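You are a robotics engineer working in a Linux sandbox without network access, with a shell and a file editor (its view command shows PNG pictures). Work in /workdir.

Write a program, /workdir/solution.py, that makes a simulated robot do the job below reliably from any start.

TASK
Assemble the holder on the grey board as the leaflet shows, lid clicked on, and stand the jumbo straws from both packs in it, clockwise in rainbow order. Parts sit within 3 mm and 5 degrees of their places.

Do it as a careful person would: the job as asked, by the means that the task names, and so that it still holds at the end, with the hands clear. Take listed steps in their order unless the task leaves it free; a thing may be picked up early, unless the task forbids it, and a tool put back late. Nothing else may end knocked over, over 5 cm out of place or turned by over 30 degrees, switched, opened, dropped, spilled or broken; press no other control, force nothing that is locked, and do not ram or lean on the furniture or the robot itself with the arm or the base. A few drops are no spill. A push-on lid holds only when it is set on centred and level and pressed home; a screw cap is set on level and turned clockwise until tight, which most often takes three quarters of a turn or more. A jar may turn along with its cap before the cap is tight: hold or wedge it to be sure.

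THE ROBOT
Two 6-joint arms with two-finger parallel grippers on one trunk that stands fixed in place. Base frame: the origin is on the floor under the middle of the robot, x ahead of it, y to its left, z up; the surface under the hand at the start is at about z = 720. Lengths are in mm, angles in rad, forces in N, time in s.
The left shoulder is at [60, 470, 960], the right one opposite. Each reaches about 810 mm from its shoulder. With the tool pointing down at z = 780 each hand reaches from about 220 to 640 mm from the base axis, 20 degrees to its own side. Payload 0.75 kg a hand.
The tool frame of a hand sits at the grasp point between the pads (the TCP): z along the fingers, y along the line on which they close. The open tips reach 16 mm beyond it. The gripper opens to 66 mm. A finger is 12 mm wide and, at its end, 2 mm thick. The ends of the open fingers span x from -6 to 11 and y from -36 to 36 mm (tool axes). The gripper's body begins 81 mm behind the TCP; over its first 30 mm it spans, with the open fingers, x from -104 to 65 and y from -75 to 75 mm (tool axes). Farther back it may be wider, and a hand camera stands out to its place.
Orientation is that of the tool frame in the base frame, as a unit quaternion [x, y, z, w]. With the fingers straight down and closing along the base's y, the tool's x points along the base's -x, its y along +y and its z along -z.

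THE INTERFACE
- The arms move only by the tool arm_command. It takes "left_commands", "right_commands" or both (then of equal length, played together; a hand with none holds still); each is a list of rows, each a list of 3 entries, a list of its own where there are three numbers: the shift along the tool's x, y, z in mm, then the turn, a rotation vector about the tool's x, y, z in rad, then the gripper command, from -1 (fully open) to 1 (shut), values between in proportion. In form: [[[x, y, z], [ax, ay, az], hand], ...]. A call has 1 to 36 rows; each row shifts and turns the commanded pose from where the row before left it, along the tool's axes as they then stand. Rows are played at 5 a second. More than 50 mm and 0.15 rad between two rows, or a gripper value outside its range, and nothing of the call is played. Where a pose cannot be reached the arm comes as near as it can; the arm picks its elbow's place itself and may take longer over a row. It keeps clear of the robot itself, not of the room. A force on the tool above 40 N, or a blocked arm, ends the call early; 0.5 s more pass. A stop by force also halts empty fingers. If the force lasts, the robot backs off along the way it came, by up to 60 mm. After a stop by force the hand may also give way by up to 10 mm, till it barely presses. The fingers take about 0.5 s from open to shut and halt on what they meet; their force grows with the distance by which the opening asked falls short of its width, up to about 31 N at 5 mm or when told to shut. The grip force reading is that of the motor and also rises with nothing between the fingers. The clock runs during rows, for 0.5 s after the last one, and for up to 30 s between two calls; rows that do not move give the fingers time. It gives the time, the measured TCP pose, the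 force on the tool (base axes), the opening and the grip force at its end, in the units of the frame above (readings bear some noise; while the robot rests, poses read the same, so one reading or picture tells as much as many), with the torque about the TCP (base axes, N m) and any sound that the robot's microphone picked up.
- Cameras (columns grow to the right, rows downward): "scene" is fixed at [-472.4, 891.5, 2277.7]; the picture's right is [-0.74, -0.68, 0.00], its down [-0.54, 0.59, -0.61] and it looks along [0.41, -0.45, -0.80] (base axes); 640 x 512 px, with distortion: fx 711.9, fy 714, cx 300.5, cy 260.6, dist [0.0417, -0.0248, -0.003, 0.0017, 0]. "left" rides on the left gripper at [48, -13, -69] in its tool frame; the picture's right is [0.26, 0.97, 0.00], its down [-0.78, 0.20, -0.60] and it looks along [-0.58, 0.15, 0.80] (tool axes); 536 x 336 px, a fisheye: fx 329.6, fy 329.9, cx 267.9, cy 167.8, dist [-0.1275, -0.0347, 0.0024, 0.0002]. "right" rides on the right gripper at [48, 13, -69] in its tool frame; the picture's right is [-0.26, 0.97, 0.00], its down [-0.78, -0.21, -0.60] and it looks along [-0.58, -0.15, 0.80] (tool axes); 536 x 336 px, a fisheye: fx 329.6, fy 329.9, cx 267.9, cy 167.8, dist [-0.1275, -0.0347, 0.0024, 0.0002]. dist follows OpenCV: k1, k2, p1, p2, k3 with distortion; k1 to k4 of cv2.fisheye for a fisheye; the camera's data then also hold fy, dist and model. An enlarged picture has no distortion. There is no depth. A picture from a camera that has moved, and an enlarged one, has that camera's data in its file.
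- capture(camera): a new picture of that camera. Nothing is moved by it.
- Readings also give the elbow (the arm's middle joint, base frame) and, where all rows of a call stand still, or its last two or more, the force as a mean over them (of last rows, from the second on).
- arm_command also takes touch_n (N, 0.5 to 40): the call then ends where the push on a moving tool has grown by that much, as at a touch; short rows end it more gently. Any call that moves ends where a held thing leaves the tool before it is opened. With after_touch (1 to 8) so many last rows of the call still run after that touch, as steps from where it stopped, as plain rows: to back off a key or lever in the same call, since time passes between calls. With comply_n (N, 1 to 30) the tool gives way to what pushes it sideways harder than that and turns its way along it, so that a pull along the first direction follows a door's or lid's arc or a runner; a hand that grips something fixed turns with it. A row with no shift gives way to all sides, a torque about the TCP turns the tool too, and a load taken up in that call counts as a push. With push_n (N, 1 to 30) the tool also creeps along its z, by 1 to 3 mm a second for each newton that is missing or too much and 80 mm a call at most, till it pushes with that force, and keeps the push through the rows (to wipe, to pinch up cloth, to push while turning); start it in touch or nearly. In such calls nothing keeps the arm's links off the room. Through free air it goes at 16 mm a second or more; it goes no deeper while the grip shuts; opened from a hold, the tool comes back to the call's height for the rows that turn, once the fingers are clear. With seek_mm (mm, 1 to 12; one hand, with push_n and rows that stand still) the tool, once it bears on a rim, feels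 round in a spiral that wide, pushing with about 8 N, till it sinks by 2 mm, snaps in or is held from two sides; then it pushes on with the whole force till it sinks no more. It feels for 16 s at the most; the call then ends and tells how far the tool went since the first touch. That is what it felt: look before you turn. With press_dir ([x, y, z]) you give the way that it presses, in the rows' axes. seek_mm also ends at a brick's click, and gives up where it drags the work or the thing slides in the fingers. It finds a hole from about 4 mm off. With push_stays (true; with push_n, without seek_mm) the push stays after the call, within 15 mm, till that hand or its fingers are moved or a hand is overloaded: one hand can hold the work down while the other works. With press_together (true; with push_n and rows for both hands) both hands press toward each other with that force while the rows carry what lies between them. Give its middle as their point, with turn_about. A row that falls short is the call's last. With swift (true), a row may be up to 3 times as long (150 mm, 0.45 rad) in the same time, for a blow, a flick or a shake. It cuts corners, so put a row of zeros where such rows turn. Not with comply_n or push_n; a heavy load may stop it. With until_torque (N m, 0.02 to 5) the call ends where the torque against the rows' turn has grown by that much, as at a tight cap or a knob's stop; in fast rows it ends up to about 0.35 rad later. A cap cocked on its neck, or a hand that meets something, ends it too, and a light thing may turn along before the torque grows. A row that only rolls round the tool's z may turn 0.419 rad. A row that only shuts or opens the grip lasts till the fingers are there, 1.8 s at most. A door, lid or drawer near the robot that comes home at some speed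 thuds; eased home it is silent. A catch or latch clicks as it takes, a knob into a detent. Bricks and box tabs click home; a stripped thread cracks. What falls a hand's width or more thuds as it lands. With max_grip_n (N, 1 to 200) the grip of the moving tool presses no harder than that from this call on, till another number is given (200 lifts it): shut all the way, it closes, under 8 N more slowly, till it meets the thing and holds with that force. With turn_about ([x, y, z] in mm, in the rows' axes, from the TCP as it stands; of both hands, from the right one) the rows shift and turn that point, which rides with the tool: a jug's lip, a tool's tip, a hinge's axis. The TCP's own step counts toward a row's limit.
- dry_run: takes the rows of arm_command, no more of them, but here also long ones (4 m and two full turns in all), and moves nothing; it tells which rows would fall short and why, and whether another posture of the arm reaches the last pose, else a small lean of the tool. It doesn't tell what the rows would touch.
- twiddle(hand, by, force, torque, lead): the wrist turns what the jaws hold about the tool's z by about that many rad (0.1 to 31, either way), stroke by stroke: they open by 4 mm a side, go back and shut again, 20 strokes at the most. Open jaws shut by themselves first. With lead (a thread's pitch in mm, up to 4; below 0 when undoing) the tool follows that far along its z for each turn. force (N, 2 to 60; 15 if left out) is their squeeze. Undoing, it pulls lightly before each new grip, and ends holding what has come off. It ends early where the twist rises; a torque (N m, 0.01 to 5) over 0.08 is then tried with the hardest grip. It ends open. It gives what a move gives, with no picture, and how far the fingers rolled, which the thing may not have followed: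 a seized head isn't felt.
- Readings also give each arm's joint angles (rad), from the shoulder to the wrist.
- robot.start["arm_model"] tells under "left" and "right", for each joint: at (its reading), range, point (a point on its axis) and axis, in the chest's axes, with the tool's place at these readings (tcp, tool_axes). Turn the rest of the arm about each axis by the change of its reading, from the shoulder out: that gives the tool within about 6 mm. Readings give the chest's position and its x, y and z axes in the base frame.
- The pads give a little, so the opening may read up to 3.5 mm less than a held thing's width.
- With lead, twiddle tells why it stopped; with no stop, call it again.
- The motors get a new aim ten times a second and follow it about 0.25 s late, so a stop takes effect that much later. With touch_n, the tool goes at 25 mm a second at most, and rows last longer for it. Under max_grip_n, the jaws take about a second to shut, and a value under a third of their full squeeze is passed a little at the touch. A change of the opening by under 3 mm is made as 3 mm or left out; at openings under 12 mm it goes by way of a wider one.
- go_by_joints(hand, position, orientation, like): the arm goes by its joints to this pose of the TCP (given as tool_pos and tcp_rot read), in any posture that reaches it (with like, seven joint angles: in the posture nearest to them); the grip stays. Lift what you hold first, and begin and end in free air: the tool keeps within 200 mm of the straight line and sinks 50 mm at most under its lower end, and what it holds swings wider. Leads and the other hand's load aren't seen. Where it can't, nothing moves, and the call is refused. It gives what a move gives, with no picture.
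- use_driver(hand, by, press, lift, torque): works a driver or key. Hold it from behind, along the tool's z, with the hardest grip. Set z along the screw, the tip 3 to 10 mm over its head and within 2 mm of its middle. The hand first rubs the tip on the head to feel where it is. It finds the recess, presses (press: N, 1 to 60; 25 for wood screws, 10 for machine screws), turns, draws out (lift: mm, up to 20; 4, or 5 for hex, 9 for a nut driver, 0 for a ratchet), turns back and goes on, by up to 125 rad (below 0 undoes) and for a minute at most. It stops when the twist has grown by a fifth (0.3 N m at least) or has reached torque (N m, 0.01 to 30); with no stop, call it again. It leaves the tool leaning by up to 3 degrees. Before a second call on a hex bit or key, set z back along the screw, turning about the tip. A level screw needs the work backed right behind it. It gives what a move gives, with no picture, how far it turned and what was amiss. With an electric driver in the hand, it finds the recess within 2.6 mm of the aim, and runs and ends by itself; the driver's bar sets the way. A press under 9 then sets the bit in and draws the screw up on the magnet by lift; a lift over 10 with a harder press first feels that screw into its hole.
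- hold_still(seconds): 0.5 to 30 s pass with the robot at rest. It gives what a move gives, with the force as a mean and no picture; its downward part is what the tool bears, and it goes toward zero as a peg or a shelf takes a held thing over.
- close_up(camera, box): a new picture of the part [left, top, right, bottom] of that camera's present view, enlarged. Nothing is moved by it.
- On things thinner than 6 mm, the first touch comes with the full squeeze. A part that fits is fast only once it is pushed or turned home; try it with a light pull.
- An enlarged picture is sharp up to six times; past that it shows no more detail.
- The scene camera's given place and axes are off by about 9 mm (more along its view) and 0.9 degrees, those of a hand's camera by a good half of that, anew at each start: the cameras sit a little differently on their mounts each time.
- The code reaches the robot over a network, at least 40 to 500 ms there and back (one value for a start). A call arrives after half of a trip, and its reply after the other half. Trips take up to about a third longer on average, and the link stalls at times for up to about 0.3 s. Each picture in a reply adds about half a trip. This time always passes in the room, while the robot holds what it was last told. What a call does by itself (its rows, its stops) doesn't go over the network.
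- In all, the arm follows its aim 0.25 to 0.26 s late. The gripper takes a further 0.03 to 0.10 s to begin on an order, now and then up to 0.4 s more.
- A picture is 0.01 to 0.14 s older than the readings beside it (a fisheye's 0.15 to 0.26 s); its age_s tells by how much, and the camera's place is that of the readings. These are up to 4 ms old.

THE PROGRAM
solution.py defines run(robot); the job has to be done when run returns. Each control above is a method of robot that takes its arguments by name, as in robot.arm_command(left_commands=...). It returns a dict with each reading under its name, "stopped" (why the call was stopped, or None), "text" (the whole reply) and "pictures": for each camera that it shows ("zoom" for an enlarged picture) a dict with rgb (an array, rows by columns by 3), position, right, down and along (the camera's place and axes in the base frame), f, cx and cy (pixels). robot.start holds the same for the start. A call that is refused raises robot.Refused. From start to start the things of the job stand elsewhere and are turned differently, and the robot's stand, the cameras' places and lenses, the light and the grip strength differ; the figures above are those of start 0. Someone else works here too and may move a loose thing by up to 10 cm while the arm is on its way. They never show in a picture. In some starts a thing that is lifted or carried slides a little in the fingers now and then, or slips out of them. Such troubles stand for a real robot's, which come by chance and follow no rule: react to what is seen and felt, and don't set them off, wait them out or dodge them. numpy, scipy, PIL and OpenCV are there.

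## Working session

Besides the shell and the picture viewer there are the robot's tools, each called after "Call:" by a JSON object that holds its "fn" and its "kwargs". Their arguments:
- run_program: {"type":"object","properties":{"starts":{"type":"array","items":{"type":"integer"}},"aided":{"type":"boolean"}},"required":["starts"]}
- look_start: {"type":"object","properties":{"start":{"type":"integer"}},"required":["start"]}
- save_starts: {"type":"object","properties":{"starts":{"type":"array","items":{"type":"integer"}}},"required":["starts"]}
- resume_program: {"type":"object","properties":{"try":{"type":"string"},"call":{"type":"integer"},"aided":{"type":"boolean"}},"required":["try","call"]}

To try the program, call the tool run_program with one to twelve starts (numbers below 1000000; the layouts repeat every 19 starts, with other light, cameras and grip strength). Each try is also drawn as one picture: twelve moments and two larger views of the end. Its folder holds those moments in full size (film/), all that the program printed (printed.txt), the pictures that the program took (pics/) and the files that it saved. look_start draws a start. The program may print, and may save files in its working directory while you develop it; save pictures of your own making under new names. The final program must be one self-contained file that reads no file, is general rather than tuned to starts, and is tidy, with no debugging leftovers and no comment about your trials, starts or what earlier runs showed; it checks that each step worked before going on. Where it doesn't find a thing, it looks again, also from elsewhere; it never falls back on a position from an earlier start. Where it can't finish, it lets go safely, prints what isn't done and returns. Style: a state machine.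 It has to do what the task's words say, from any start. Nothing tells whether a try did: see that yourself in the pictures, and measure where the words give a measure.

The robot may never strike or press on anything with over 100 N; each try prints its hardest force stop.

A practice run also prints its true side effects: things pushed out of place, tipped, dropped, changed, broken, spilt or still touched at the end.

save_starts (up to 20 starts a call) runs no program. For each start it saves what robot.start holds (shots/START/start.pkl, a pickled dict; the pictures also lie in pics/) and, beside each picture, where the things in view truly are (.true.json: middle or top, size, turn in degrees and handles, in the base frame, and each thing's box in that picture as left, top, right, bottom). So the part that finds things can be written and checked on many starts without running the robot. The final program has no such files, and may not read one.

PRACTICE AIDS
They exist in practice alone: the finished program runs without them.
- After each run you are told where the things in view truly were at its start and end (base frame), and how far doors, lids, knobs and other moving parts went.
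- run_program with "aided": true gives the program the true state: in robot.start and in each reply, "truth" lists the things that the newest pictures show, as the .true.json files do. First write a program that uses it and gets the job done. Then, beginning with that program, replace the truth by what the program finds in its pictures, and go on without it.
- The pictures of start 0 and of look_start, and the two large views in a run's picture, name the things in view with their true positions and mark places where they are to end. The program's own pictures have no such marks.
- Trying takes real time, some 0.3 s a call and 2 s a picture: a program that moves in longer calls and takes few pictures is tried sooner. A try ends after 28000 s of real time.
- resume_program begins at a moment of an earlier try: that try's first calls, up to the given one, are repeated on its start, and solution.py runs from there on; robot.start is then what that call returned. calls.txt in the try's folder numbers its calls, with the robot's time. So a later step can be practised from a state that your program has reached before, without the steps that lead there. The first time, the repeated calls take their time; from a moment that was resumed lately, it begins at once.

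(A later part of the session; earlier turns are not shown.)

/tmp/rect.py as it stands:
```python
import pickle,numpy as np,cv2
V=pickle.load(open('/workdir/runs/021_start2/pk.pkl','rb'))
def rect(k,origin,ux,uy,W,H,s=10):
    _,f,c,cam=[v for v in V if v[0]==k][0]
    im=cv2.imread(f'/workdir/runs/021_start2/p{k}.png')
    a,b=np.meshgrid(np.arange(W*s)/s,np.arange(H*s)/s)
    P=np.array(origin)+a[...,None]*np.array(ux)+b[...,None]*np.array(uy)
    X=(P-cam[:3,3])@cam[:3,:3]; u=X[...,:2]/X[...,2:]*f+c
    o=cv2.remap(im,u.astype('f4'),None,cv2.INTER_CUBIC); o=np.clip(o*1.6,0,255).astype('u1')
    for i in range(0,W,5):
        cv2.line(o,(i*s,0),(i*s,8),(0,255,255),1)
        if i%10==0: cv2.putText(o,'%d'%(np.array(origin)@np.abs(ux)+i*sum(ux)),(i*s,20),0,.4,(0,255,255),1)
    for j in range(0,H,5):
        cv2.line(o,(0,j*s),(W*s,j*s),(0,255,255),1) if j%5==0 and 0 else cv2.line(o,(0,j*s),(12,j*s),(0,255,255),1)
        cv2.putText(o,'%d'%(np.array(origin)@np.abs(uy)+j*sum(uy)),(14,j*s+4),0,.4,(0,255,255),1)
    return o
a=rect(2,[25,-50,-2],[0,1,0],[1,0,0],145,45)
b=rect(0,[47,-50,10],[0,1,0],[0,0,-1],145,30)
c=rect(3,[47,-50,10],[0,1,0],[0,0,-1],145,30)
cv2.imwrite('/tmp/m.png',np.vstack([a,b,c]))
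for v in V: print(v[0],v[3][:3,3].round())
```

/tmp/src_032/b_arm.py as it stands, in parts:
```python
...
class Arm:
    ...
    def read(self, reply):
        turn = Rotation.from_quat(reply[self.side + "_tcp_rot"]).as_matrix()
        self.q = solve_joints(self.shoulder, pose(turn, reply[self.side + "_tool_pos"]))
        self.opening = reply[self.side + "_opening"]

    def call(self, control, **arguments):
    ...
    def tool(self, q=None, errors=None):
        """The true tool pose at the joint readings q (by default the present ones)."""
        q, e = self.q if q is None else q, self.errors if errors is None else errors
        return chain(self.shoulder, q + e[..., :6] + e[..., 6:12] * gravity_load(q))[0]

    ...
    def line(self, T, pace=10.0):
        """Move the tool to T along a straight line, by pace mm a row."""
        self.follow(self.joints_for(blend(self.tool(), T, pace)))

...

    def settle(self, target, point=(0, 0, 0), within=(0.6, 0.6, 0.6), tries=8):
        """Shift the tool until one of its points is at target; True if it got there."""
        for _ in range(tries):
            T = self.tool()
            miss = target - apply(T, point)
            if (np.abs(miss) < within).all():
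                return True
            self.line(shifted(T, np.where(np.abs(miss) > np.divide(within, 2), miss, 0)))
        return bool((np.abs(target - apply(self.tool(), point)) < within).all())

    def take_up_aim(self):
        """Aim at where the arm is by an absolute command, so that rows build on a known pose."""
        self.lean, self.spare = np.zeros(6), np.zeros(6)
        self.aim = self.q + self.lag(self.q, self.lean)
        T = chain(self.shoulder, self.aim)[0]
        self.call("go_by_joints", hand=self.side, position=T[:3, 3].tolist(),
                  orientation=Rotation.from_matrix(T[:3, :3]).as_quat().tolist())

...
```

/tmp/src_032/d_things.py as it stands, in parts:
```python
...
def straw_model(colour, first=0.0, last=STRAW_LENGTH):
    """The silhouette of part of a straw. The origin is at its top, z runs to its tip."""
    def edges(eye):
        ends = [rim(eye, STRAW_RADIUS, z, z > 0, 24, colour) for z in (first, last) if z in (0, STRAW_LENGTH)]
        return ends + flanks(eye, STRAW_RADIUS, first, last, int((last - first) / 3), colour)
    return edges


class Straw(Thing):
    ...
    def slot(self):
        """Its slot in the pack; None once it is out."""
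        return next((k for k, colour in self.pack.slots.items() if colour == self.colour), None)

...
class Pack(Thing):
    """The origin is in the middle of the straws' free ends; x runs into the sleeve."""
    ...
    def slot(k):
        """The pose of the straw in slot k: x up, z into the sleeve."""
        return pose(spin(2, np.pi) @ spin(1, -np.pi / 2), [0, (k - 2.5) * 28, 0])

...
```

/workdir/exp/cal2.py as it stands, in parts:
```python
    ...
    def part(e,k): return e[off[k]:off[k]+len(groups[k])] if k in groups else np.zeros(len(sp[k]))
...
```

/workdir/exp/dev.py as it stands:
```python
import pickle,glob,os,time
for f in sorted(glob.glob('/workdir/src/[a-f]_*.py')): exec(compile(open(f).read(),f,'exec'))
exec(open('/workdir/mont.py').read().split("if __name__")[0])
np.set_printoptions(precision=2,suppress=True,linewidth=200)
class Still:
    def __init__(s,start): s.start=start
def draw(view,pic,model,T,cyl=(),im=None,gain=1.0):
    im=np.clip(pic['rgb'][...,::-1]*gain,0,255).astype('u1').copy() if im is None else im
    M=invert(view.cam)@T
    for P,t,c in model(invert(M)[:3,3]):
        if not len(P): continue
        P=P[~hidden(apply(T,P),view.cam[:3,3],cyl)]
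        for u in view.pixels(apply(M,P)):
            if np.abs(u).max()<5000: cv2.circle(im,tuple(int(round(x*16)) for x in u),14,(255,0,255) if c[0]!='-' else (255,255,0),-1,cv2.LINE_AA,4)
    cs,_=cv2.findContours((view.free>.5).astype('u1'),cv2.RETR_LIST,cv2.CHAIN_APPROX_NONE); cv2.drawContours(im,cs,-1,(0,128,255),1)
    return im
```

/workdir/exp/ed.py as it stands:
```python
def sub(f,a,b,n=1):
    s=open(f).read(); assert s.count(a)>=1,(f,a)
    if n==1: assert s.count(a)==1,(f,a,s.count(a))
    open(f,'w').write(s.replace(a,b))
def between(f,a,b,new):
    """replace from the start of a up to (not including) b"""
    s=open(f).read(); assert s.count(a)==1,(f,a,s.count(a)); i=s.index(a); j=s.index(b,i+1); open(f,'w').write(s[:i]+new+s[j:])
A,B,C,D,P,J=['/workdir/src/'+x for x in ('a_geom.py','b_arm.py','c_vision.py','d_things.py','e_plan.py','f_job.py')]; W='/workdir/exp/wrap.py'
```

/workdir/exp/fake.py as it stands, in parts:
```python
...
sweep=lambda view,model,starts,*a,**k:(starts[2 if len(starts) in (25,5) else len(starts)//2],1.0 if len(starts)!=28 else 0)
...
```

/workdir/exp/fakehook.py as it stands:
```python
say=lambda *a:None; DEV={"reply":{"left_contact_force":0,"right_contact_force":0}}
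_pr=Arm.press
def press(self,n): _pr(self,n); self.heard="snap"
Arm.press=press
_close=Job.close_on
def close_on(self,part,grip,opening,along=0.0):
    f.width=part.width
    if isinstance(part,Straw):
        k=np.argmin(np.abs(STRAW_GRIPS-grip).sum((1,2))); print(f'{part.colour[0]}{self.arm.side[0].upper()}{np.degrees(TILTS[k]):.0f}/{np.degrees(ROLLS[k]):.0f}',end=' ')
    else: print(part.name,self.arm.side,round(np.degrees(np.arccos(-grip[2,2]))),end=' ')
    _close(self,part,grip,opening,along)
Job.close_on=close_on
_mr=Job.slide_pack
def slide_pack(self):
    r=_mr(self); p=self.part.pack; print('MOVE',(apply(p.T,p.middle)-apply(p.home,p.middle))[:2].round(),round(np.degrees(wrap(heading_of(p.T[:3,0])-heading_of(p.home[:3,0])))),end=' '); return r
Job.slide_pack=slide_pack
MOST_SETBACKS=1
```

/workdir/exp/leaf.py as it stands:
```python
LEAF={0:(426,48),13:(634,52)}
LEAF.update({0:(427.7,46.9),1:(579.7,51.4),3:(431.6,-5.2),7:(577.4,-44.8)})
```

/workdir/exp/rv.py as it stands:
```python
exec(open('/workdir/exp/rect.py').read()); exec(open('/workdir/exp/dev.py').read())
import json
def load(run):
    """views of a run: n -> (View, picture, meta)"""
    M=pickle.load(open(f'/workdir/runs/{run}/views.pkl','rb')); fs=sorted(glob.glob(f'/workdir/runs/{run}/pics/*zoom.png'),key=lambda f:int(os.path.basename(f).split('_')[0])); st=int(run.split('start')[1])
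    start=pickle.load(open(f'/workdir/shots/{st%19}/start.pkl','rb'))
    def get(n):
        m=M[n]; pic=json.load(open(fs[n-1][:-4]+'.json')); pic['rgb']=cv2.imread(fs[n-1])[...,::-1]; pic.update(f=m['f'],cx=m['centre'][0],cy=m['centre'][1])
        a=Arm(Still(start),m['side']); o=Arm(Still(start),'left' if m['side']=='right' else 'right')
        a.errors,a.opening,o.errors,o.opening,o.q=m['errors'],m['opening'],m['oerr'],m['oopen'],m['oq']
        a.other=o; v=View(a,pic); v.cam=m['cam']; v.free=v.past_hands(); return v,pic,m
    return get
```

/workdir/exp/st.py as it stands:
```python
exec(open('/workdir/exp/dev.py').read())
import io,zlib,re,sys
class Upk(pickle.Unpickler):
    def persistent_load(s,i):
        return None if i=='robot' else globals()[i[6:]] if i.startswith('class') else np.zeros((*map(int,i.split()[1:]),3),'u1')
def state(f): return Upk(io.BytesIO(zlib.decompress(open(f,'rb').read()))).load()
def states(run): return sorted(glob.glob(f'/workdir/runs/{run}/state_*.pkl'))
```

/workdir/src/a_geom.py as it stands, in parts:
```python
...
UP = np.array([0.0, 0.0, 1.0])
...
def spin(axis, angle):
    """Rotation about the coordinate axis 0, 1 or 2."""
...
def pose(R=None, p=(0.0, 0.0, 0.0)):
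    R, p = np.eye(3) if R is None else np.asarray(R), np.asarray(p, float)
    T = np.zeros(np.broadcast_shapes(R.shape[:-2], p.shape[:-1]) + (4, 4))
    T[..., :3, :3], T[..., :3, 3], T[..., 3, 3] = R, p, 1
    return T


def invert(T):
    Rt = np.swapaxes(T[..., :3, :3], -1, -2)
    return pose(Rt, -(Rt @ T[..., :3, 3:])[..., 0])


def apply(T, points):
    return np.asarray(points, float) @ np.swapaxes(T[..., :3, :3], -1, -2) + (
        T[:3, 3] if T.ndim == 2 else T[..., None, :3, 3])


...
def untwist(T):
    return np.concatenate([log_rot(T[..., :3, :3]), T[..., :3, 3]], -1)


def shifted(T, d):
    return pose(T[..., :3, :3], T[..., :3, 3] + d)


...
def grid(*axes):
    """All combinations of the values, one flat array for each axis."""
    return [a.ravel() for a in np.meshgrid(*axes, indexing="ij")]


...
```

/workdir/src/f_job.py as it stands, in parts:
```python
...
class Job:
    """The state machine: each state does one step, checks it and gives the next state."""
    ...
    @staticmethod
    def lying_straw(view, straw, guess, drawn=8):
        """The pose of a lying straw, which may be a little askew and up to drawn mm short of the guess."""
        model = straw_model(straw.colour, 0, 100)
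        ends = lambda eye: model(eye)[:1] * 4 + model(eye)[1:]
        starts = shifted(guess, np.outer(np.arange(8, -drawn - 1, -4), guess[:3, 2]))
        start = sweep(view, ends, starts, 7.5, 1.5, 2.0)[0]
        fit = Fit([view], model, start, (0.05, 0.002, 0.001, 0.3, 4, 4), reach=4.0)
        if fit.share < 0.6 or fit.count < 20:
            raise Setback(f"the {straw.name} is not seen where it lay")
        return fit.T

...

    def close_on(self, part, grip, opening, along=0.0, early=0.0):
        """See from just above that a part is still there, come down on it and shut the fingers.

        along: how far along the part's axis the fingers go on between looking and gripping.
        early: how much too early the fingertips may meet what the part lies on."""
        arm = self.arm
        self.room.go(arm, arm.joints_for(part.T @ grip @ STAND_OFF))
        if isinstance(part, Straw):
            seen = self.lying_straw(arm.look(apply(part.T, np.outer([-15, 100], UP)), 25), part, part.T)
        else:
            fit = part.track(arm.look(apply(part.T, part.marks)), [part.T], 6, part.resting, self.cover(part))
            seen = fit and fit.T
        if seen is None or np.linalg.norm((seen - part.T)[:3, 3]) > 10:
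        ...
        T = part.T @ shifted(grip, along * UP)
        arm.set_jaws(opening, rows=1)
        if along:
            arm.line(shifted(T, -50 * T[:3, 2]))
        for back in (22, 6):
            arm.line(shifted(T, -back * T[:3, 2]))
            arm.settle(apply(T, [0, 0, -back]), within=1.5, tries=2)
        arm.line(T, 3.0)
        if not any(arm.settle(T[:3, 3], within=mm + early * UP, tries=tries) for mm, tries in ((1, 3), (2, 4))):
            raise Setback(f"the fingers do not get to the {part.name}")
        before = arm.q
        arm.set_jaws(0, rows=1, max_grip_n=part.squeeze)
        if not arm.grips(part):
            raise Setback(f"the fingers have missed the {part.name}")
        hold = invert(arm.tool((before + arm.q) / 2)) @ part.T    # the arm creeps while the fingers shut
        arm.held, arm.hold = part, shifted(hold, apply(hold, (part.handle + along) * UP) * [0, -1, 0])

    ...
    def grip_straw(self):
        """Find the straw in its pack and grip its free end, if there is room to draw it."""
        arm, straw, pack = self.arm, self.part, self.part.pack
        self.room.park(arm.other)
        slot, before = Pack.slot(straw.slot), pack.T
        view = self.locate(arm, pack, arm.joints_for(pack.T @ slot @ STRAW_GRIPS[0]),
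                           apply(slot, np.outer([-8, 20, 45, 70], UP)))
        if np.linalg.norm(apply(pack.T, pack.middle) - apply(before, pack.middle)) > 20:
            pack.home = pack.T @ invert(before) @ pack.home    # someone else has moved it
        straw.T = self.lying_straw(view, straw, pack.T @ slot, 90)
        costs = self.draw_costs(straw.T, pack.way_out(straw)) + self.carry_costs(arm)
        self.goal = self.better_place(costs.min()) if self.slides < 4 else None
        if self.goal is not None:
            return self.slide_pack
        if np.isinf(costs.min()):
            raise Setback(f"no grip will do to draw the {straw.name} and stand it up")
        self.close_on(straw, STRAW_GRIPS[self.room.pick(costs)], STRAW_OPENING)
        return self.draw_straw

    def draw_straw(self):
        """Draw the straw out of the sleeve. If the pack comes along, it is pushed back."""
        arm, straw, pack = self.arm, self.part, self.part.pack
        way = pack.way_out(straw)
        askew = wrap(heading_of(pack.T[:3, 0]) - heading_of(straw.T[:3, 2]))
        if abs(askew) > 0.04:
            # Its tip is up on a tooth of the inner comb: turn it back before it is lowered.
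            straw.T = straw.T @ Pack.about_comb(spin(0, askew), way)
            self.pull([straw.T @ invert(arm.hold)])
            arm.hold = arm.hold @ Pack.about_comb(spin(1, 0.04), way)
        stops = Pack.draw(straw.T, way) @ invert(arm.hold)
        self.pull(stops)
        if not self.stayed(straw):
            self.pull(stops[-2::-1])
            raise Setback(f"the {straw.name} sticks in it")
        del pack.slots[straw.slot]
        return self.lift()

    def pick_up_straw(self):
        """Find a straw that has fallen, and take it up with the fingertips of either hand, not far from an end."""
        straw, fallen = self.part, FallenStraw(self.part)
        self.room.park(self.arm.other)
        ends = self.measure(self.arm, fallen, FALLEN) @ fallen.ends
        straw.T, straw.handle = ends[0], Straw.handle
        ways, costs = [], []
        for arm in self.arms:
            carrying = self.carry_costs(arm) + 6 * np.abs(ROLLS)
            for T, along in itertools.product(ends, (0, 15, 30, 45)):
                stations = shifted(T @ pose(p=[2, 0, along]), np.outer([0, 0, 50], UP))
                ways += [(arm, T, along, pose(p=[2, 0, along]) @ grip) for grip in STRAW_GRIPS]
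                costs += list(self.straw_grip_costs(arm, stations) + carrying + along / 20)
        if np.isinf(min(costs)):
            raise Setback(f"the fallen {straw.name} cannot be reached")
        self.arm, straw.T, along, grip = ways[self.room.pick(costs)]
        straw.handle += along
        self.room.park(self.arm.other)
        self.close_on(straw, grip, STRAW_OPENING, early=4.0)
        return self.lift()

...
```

View /tmp/m.png

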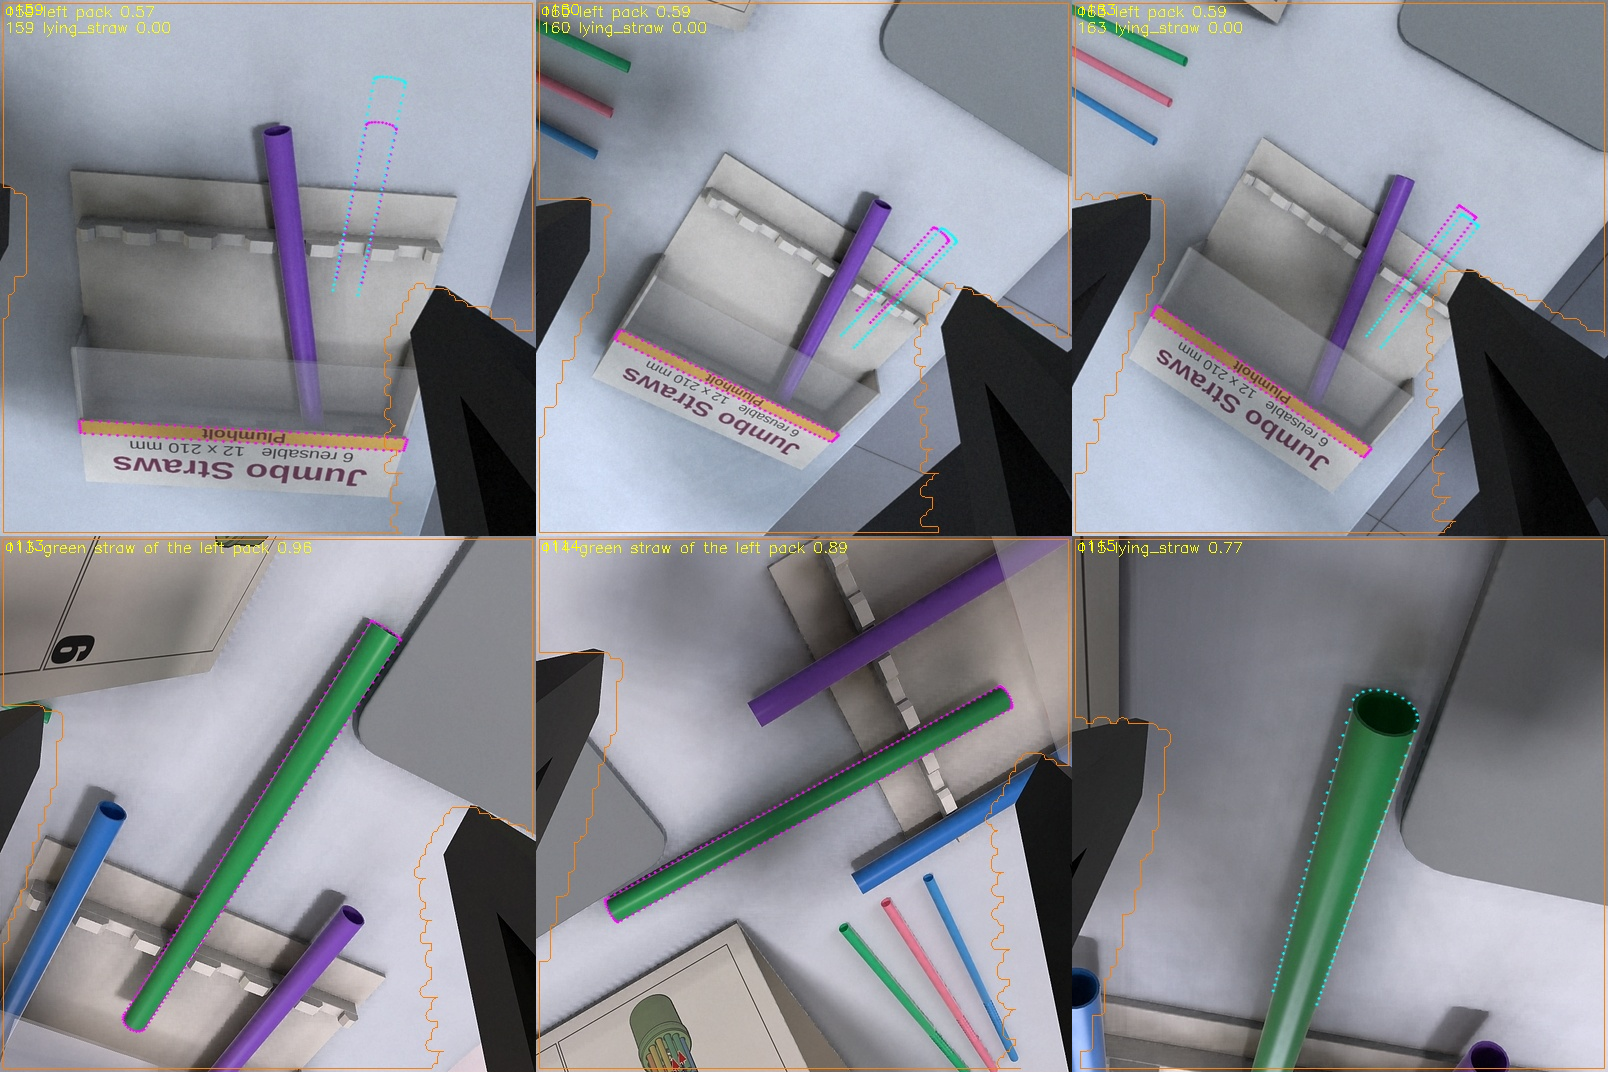

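```bash
cd /workdir; cat > /tmp/f.py <<'E'
exec(open('/workdir/exp/st.py').read())
import collections
R=collections.defaultdict(list)
for d in sorted(glob.glob('/workdir/runs/031_start*')):
    M=pickle.load(open(d+'/moves.pkl','rb')); S=[(int(os.path.basename(f).split('_')[1]),os.path.basename(f)[11:-4]) for f in states(os.path.basename(d))]
    for m in M:
        st=[n for c,n in S if c<m['call'] and n!='choose']; R[st[-1] if st else 'survey'].append([np.linalg.norm(m['F']),m['F'][2]])
for k,v in R.items(): v=np.array(v); print(k,len(v),np.percentile(v[:,0],[50,90,99,100]).round(),np.percentile(v[:,1],[0,50,99,100]).round())
E
python /tmp/f.py
```

```text
survey 207 [ 6.  8. 10. 11.] [-6.  1.  4.  4.]
calibrate 276 [ 5.  8. 12. 14.] [-5. -0.  4.  6.]
pick_part 265 [ 5.  8. 11. 13.] [-6.  1.  4.  9.]
carry 342 [ 5.  9. 11. 13.] [-5. -1.  3.  3.]
align 445 [ 6. 10. 12. 13.] [-5. -1.  3.  5.]
straighten 167 [ 6. 11. 14. 14.] [-4. -0.  3.  3.]
set_insert 135 [ 4. 11. 14. 15.] [-4. -0.  3.  4.]
check_insert 28 [5. 8. 9. 9.] [-4. -1.  2.  2.]
set_lid 192 [ 9. 18. 23. 28.] [-4.  2. 23. 27.]
check_lid 26 [ 7. 12. 13. 13.] [-2.  0.  3.  3.]
grip_straw 1284 [ 3.  7. 10. 12.] [-5.  2.  3.  4.]
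draw_straw 1208 [ 6.  9. 11. 13.] [-5.  1.  3.  3.]
stand_straw 1994 [ 4.  9. 13. 14.] [-5.  1.  3.  6.]
check_straw 24 [5. 8. 9. 9.] [-4. -0.  2.  2.]
recover 40 [ 3.  6. 10. 10.] [-5. -0.  2.  2.]
finish 20 [5. 6. 6. 6.] [-4.  1.  3.  3.]
slide_pack 314 [ 4.  8. 10. 11.] [-5.  0.  7. 10.]
give_up 1 [6. 6. 6. 6.] [2. 2. 2. 2.]
```

```bash
cd /workdir; python - <<'E'
exec(open('exp/ed.py').read())
sub(B,'''        self.opening = reply[self.side + "_opening"]
''','''        self.opening, self.force = reply[self.side + "_opening"], np.array(reply[self.side + "_contact_force"])
''')
between(B,"    def settle(self","    def take_up_aim",'''    def bears(self):
        """Whether the force on the tool is more than the joints' friction can account for."""
        return np.linalg.norm(self.force / [25, 25, 15]) > 1

    def settle(self, target, point=(0, 0, 0), within=0.6, tries=8):
        """Shift the tool until one of its points is at target or it bears on something; True if it got there."""
        for _ in range(tries):
            T = self.tool()
            miss = target - apply(T, point)
            if (np.abs(miss) < within).all() or self.bears():
                break
            self.line(shifted(T, np.where(np.abs(miss) > np.divide(within, 2), miss, 0)))
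        return bool((np.abs(target - apply(self.tool(), point)) < within).all())

''')
between(J,"    def lying_straw(view","        start = sweep(view, ends",'''    def lying_straw(view, straw, guess, drawn=8, turns=(0.0,)):
        """The pose of a lying straw, which may be up to drawn mm short of the guess and turned about its tip."""
        model = straw_model(straw.colour, 0, 100)
        ends = lambda eye: model(eye)[:1] * 4 + model(eye)[1:]
        turn, along = grid(turns, np.arange(8, -drawn - 1, -4))
        starts = guess @ pose(spin(0, turn), straw.tip) @ pose(p=np.outer(along, UP) - straw.tip)
''')
sub(J,"self.lying_straw(view, straw, pack.T @ slot, 90)","self.lying_straw(view, straw, pack.T @ slot, 90, np.linspace(-0.2, 0.2, 5))")
sub(J,"        if abs(askew) > 0.04:\n","        if 0.04 < abs(askew) < 0.15:\n")
E
L=runs/033_start26/log.txt; n=$(grep -n "do not get to" $L | head -1 | cut -d: -f1); sed -n "$((n-8)),$((n+48))p" $L | grep -v "==" | cut -c1-140; cat exp/fake.py | head -40
```

```text
[371]   v73 left orange straw of the left pack: ok share 0.79 n 129 at [ 481.1 -121.8  729.9] off [ 0.  -1.5 -1.4  1.3 -0.3 -0.1]
[374]   v74 left orange straw of the left pack: ok share 0.92 n 153 at [ 477.9 -123.3  739.5] off [ 0.   2.3  0.4 -2.3 -2.8  9.5]
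[374]   fit/fuse v[73, 74] share 0.87 n 287 off [-0.   0.2 -0.  -0.2 -0.2 -0.6] doubt 6640.78
[380]   fit/lying_straw v[75] share 0.86 n 67 off [ 1.   0.  -0.  -0.   0.6  1.2]
[384]   settle True in 2: [-0.2 -2.  -0.8] -> [-0.1  1.2  0.6]
[385]   settle True in 0: [ 0.6  1.  -1.1] -> [ 0.6  1.  -1.1]
[389]   settle False in 3: [-2.2  0.7 -3.8] -> [-2.8  0.4 -3.6]
[393]   settle False in 4: [-2.8  0.4 -3.6] -> [-2.2  1.  -3.4]
[393]   SETBACK the fingers do not get to the orange straw of the left pack
[401]   v76 right orange straw of the left pack: ok share 1.00 n 166 at [ 474.7 -120.3  731.7] off [ 0.  -0.5 -0.6  3.3  4.7  1.7]
[404]   v77 right orange straw of the left pack: ok share 0.84 n 137 at [ 474.3 -123.9  738.8] off [-0.   3.7 -1.5 -1.2  3.4  8.8]
[404]   fit/fuse v[76, 77] share 0.99 n 328 off [-0.  -0.2  0.  -0.4 -0.1  0.2] doubt 6640.78
[408]   fit/lying_straw v[78] share 1.00 n 79 off [ 0.  -0.  -0.   0.   0.1  2. ]
[411]   settle True in 1: [ 0.3  2.5 -0.1] -> [-0.1  1.   1.1]
[412]   settle True in 0: [ 0.7 -0.5 -0.5] -> [ 0.7 -0.5 -0.5]
[416]   settle False in 3: [ 1.6 -3.  -4.5] -> [-0.4 -3.8 -4.2]
[420]   settle False in 4: [-0.4 -3.8 -4.2] -> [ 0.1 -3.6 -4.1]
[420]   SETBACK the fingers do not get to the orange straw of the left pack
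[428]   v79 right orange straw of the left pack: BAD share 0.59 n 98 at [ 481.  -125.7  729.9] off [-0.  -0.6  0.7  7.6 -1.2 -0.1]
[428]   v79 right track orange straw o: BAD share 0.58 n 96 at [ 480.8 -125.5  730.6] off [ 0.  -0.4  0.6  7.3 -1.1  0.6] 0.0s
[431]   v80 right orange straw of the left pack: ok share 0.98 n 160 at [ 483.4 -121.   725.1] off [ 0.  -3.6 -2.1  7.7  4.1 -4.9]
[434]   v81 right orange straw of the left pack: ok share 0.81 n 134 at [ 473.8 -133.2  748.1] off [  0.2 -10.1  -4.   -2.6 -15.3  18.1]
[438]   v82 right orange straw of the left pack: ok share 0.65 n 108 at [ 480.2 -124.6  730.2] off [ 0.  -0.8  6.9  0.7 10.7  0.2]
[438]   fit/fuse v[81, 82] share 0.80 n 264 off [-0.  -0.2  0.1  1.4  0.1  0.7] doubt 6640.78
[442]   fit/lying_straw v[83] share 1.00 n 79 off [ 0.   0.   0.  -0.   0.   2.2]
[446]   settle False in 2: [-0.2  2.7  0.1] -> [0.2 0.3 1.6]
[448]   settle True in 1: [ 1.4  0.6 -1.9] -> [-0.2 -0.3  0.9]
[452]   settle False in 3: [ 0.5 -2.6 -4.2] -> [-0.6 -3.  -4.1]
[456]   settle False in 4: [-0.6 -3.  -4.1] -> [-0.5 -3.  -3.9]
[456]   SETBACK the fingers do not get to the orange straw of the left pack
[464]   v84 right orange straw of the left pack: ok share 0.99 n 160 at [ 483.9 -122.4  731.6] off [-0.   0.4 -0.7  1.8  4.1  1.6]
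[467]   v85 right orange straw of the left pack: ok share 0.96 n 160 at [ 479.4 -118.7  725.4] off [-0.   0.7  0.2 -5.7  1.3 -4.6]
[467]   fit/fuse v[84, 85] share 0.98 n 321 off [ 0.   0.5  0.1  1.3  0.  -0.2] doubt 6640.78
[472]   fit/lying_straw v[86] share 0.85 n 66 off [ 0.1 -0.  -0.  -0.   0.7  1. ]
[475]   settle True in 1: [-0.9 -1.8 -0.1] -> [1.1 0.1 1.5]
[477]   settle True in 1: [-0.5  1.8 -0.1] -> [-1.3 -1.1 -0.3]
[478]   settle True in 0: [-0.5  1.  -3.1] -> [-0.5  1.  -3.1]
[485]   v87 left track lid: ok share 0.94 n 277 at [472.8 -35.2 846.9] off [ 0.  -0.  -0.6  1.2  5.3  0.4] 0.2s
[485]   v87 left track orange straw o: ok share 1.00 n 104 at [ 492.2  -81.9 1088.7] off [-0.5  0.1 -0.  -3.2 -4.6  1. ] 0.2s
[488]   v88 left track lid: ok share 0.98 n 193 at [472.7 -35.5 845.5] off [ 0.2 -0.3  0.2  0.3 -0.1 -1. ] 0.1s
[488]   v88 left track orange straw o: ok share 1.00 n 90 at [ 489.1  -79.7 1089.6] off [ 0.6  0.2 -0.   0.2 -2.4  0.7] 0.1s
[488]   fit/fuse v[87, 88] share 1.00 n 192 off [ 0.1  0.  -0.  -0.   0.2  0.1] doubt 0.41
[492]   v89 left track lid: ok share 0.92 n 271 at [473.3 -34.8 846.9] off [ 0.1 -0.1 -0.1 -0.5  0.5  0.4] 0.1s
[492]   v89 left track orange straw o: BAD share 0.83 n 24 at [ 475.5  -76.6 1084.1] off [ 0.2 -6.   0.1 14.1 -0.6  6.5] 0.1s
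[495]   v90 left track lid: ok share 0.94 n 231 at [472.5 -35.4 846.6] off [ 0.1  0.   0.   0.2 -0.2  0.1] 0.1s
[495]   v90 left track orange straw o: ok share 1.00 n 108 at [ 491.1  -82.1 1091.9] off [ 0.  -0.2  0.  -2.6 -3.6  0.6] 0.1s
"""A kinematic stand-in with perfect vision, to test planning: fake.py start [start...]"""
import pickle,sys,glob,time,os,traceback
exec(open('/workdir/exp/lay.py').read().split("if __name__")[0])
for f in sorted(glob.glob('/workdir/src/[a-f]_*.py')): exec(compile(open(f).read(),f,'exec'))
np.set_printoptions(precision=1,suppress=True,linewidth=200)
SOFTNESS*=0; SAG*=0; DRAG*=0; DRAG_PER_LOAD*=0
VERB=os.environ.get('V')
class Fake:
    class Refused(Exception): pass
    def __init__(s,st):
        s.start=pickle.load(open(f'/workdir/shots/{st}/start.pkl','rb')); s.r=dict(s.start); s.n=0; s.pics=0; s.rows=0
        s.T={a:pose(Rotation.from_quat(s.r[a+'_tcp_rot']).as_matrix(),s.r[a+'_tool_pos']) for a in ('left','right')}
        s.mount={a:invert(s.T[a])@camera_pose(s.start['pictures'][a]) for a in s.T}
    def rep(s):
        s.n+=1
        for a,T in s.T.items(): s.r[a+'_tcp_rot']=Rotation.from_matrix(T[:3,:3]).as_quat(); s.r[a+'_tool_pos']=T[:3,3].copy(); s.r[a+'_mean force']=[0,0,0]
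        return dict(s.r)
    def arm_command(s,**k):
        for a in s.T:
            for d,w,g in k.get(a+'_commands',[]):
                assert np.linalg.norm(d)<=50 and np.linalg.norm(w)<=.15 and -1<=g<=1
                s.T[a]=s.T[a]@twist(np.r_[w,d]); s.rows+=1
                s.r[a+'_opening']=(1-g)*33 if g<1 else s.width-1
        return s.rep()
    def go_by_joints(s,hand,position,orientation,**k): s.T[hand]=pose(Rotation.from_quat(orientation).as_matrix(),position); return s.rep()
    def hold_still(s,seconds): return s.rep()
    def close_up(s,camera,box):
        r=s.rep(); s.pics+=1; C=s.T[camera]@s.mount[camera]
        r['pictures']={'zoom':dict(rgb=np.zeros((16,16,3),'u1'),f=20.,cx=8,cy=8,position=C[:3,3],right=C[:3,0],down=C[:3,1],along=C[:3,2])}; return r
def truth(st):
    T=things(st); cup=cup_of(T); W={}
    W['cup']=upright(cup[0],cup[1],831,-1.57); W['lid']=upright(cup[0],cup[1]+137,Lid().height,-1.57); W['insert']=upright(cup[0],cup[1]-135,734,-1.57)
    lf=LEAF.get(st,cup[:2]+[100,-5]); W['leaflet']=upright(lf[0],lf[1],720,0)
    for sg,n in ((1,'left pack'),(-1,'right pack')):
        S=sorted([t for t in T if t['name']=='jumbo straw' and sg*(t['centre'][1]-cup[1])>0],key=lambda t:t['centre'][0])
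        a=np.radians(S[0]['yaw']); c=np.mean([t['centre'] for t in S],0)-105*level(a); W[n]=upright(*c,a)
    return W
LEAF={}
if os.path.exists('/workdir/exp/leaf.py'): exec(open('/workdir/exp/leaf.py').read())
class F: pass
```

```bash
cd /workdir; python - <<'E'
exec(open('exp/ed.py').read())
sub(J,"along=0.0, early=0.0):","along=0.0, slack=0.0):")
sub(J,"        early: how much too early the fingertips may meet what the part lies on.","        slack: how much farther off they may stop, as when their tips meet what the part lies on.")
sub(J,"within=mm + early * UP, tries=tries)","within=mm + slack, tries=tries)")
sub(J,"STRAW_OPENING, early=4.0)","STRAW_OPENING, slack=3.0)")
E
cat > exp/ls3.py <<'E'
exec(open('/workdir/exp/rv.py').read()); exec(open('/workdir/exp/st.py').read())
np.set_printoptions(precision=1,suppress=True,linewidth=200)
import time
out=[]
for run in sys.argv[1:]:
    get=load(run); M=pickle.load(open(f'/workdir/runs/{run}/views.pkl','rb')); S=states(run)
    for f,g in zip(S,S[1:]):
        if 'grip_straw' not in f: continue
        job,name,c=state(f); j2,n2,c2=state(g); ns=[k for k in M if c<M[k]['call']<=c2 and any('pack' in s[0] for s in M[k].get('spots',[]))]
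        if not ns or n2=='slide_pack' and 0: continue
        v,pic,m=get(ns[-1]); s=job.part; guess=j2.part.pack.T@Pack.slot(s.slot); r=[]
        for turns in ((0.,),np.linspace(-.2,.2,5)):
            t=time.time()
            try: r.append(untwist(invert(guess)@Job.lying_straw(v,s,guess,90,turns))[[0,4,5]]*[57.3,1,1])
            except Setback: r.append(np.full(3,np.nan))
        out.append(np.abs(r[0]-r[1]).max())
        if not out[-1]<0.3: print(run,ns[-1],s.colour,*r,round(time.time()-t,1))
print(len(out),np.nanmax(out))
E
python exp/ls3.py 033_start48 031_start42 031_start51 031_start22 031_start37 026_start23 026_start28 2>&1 | tail -30
```

```text
033_start48 159 purple [nan nan nan] [13.1 41.   8. ] 0.1
033_start48 160 purple [nan nan nan] [13.1 40.6  7.9] 0.1
033_start48 161 purple [nan nan nan] [13.1 41.1  4.2] 0.1
033_start48 162 purple [nan nan nan] [13.2 41.3  4.9] 0.1
033_start48 163 purple [nan nan nan] [13.2 41.3  4. ] 0.1
033_start48 164 purple [nan nan nan] [13.1 41.1  4.1] 0.1
033_start48 165 purple [nan nan nan] [13.3 40.7  7.1] 0.1
033_start48 166 purple [nan nan nan] [13.4 41.6  3.9] 0.1
033_start48 167 purple [nan nan nan] [13.2 40.5  8.3] 0.1
93 0.015558082653001293
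```

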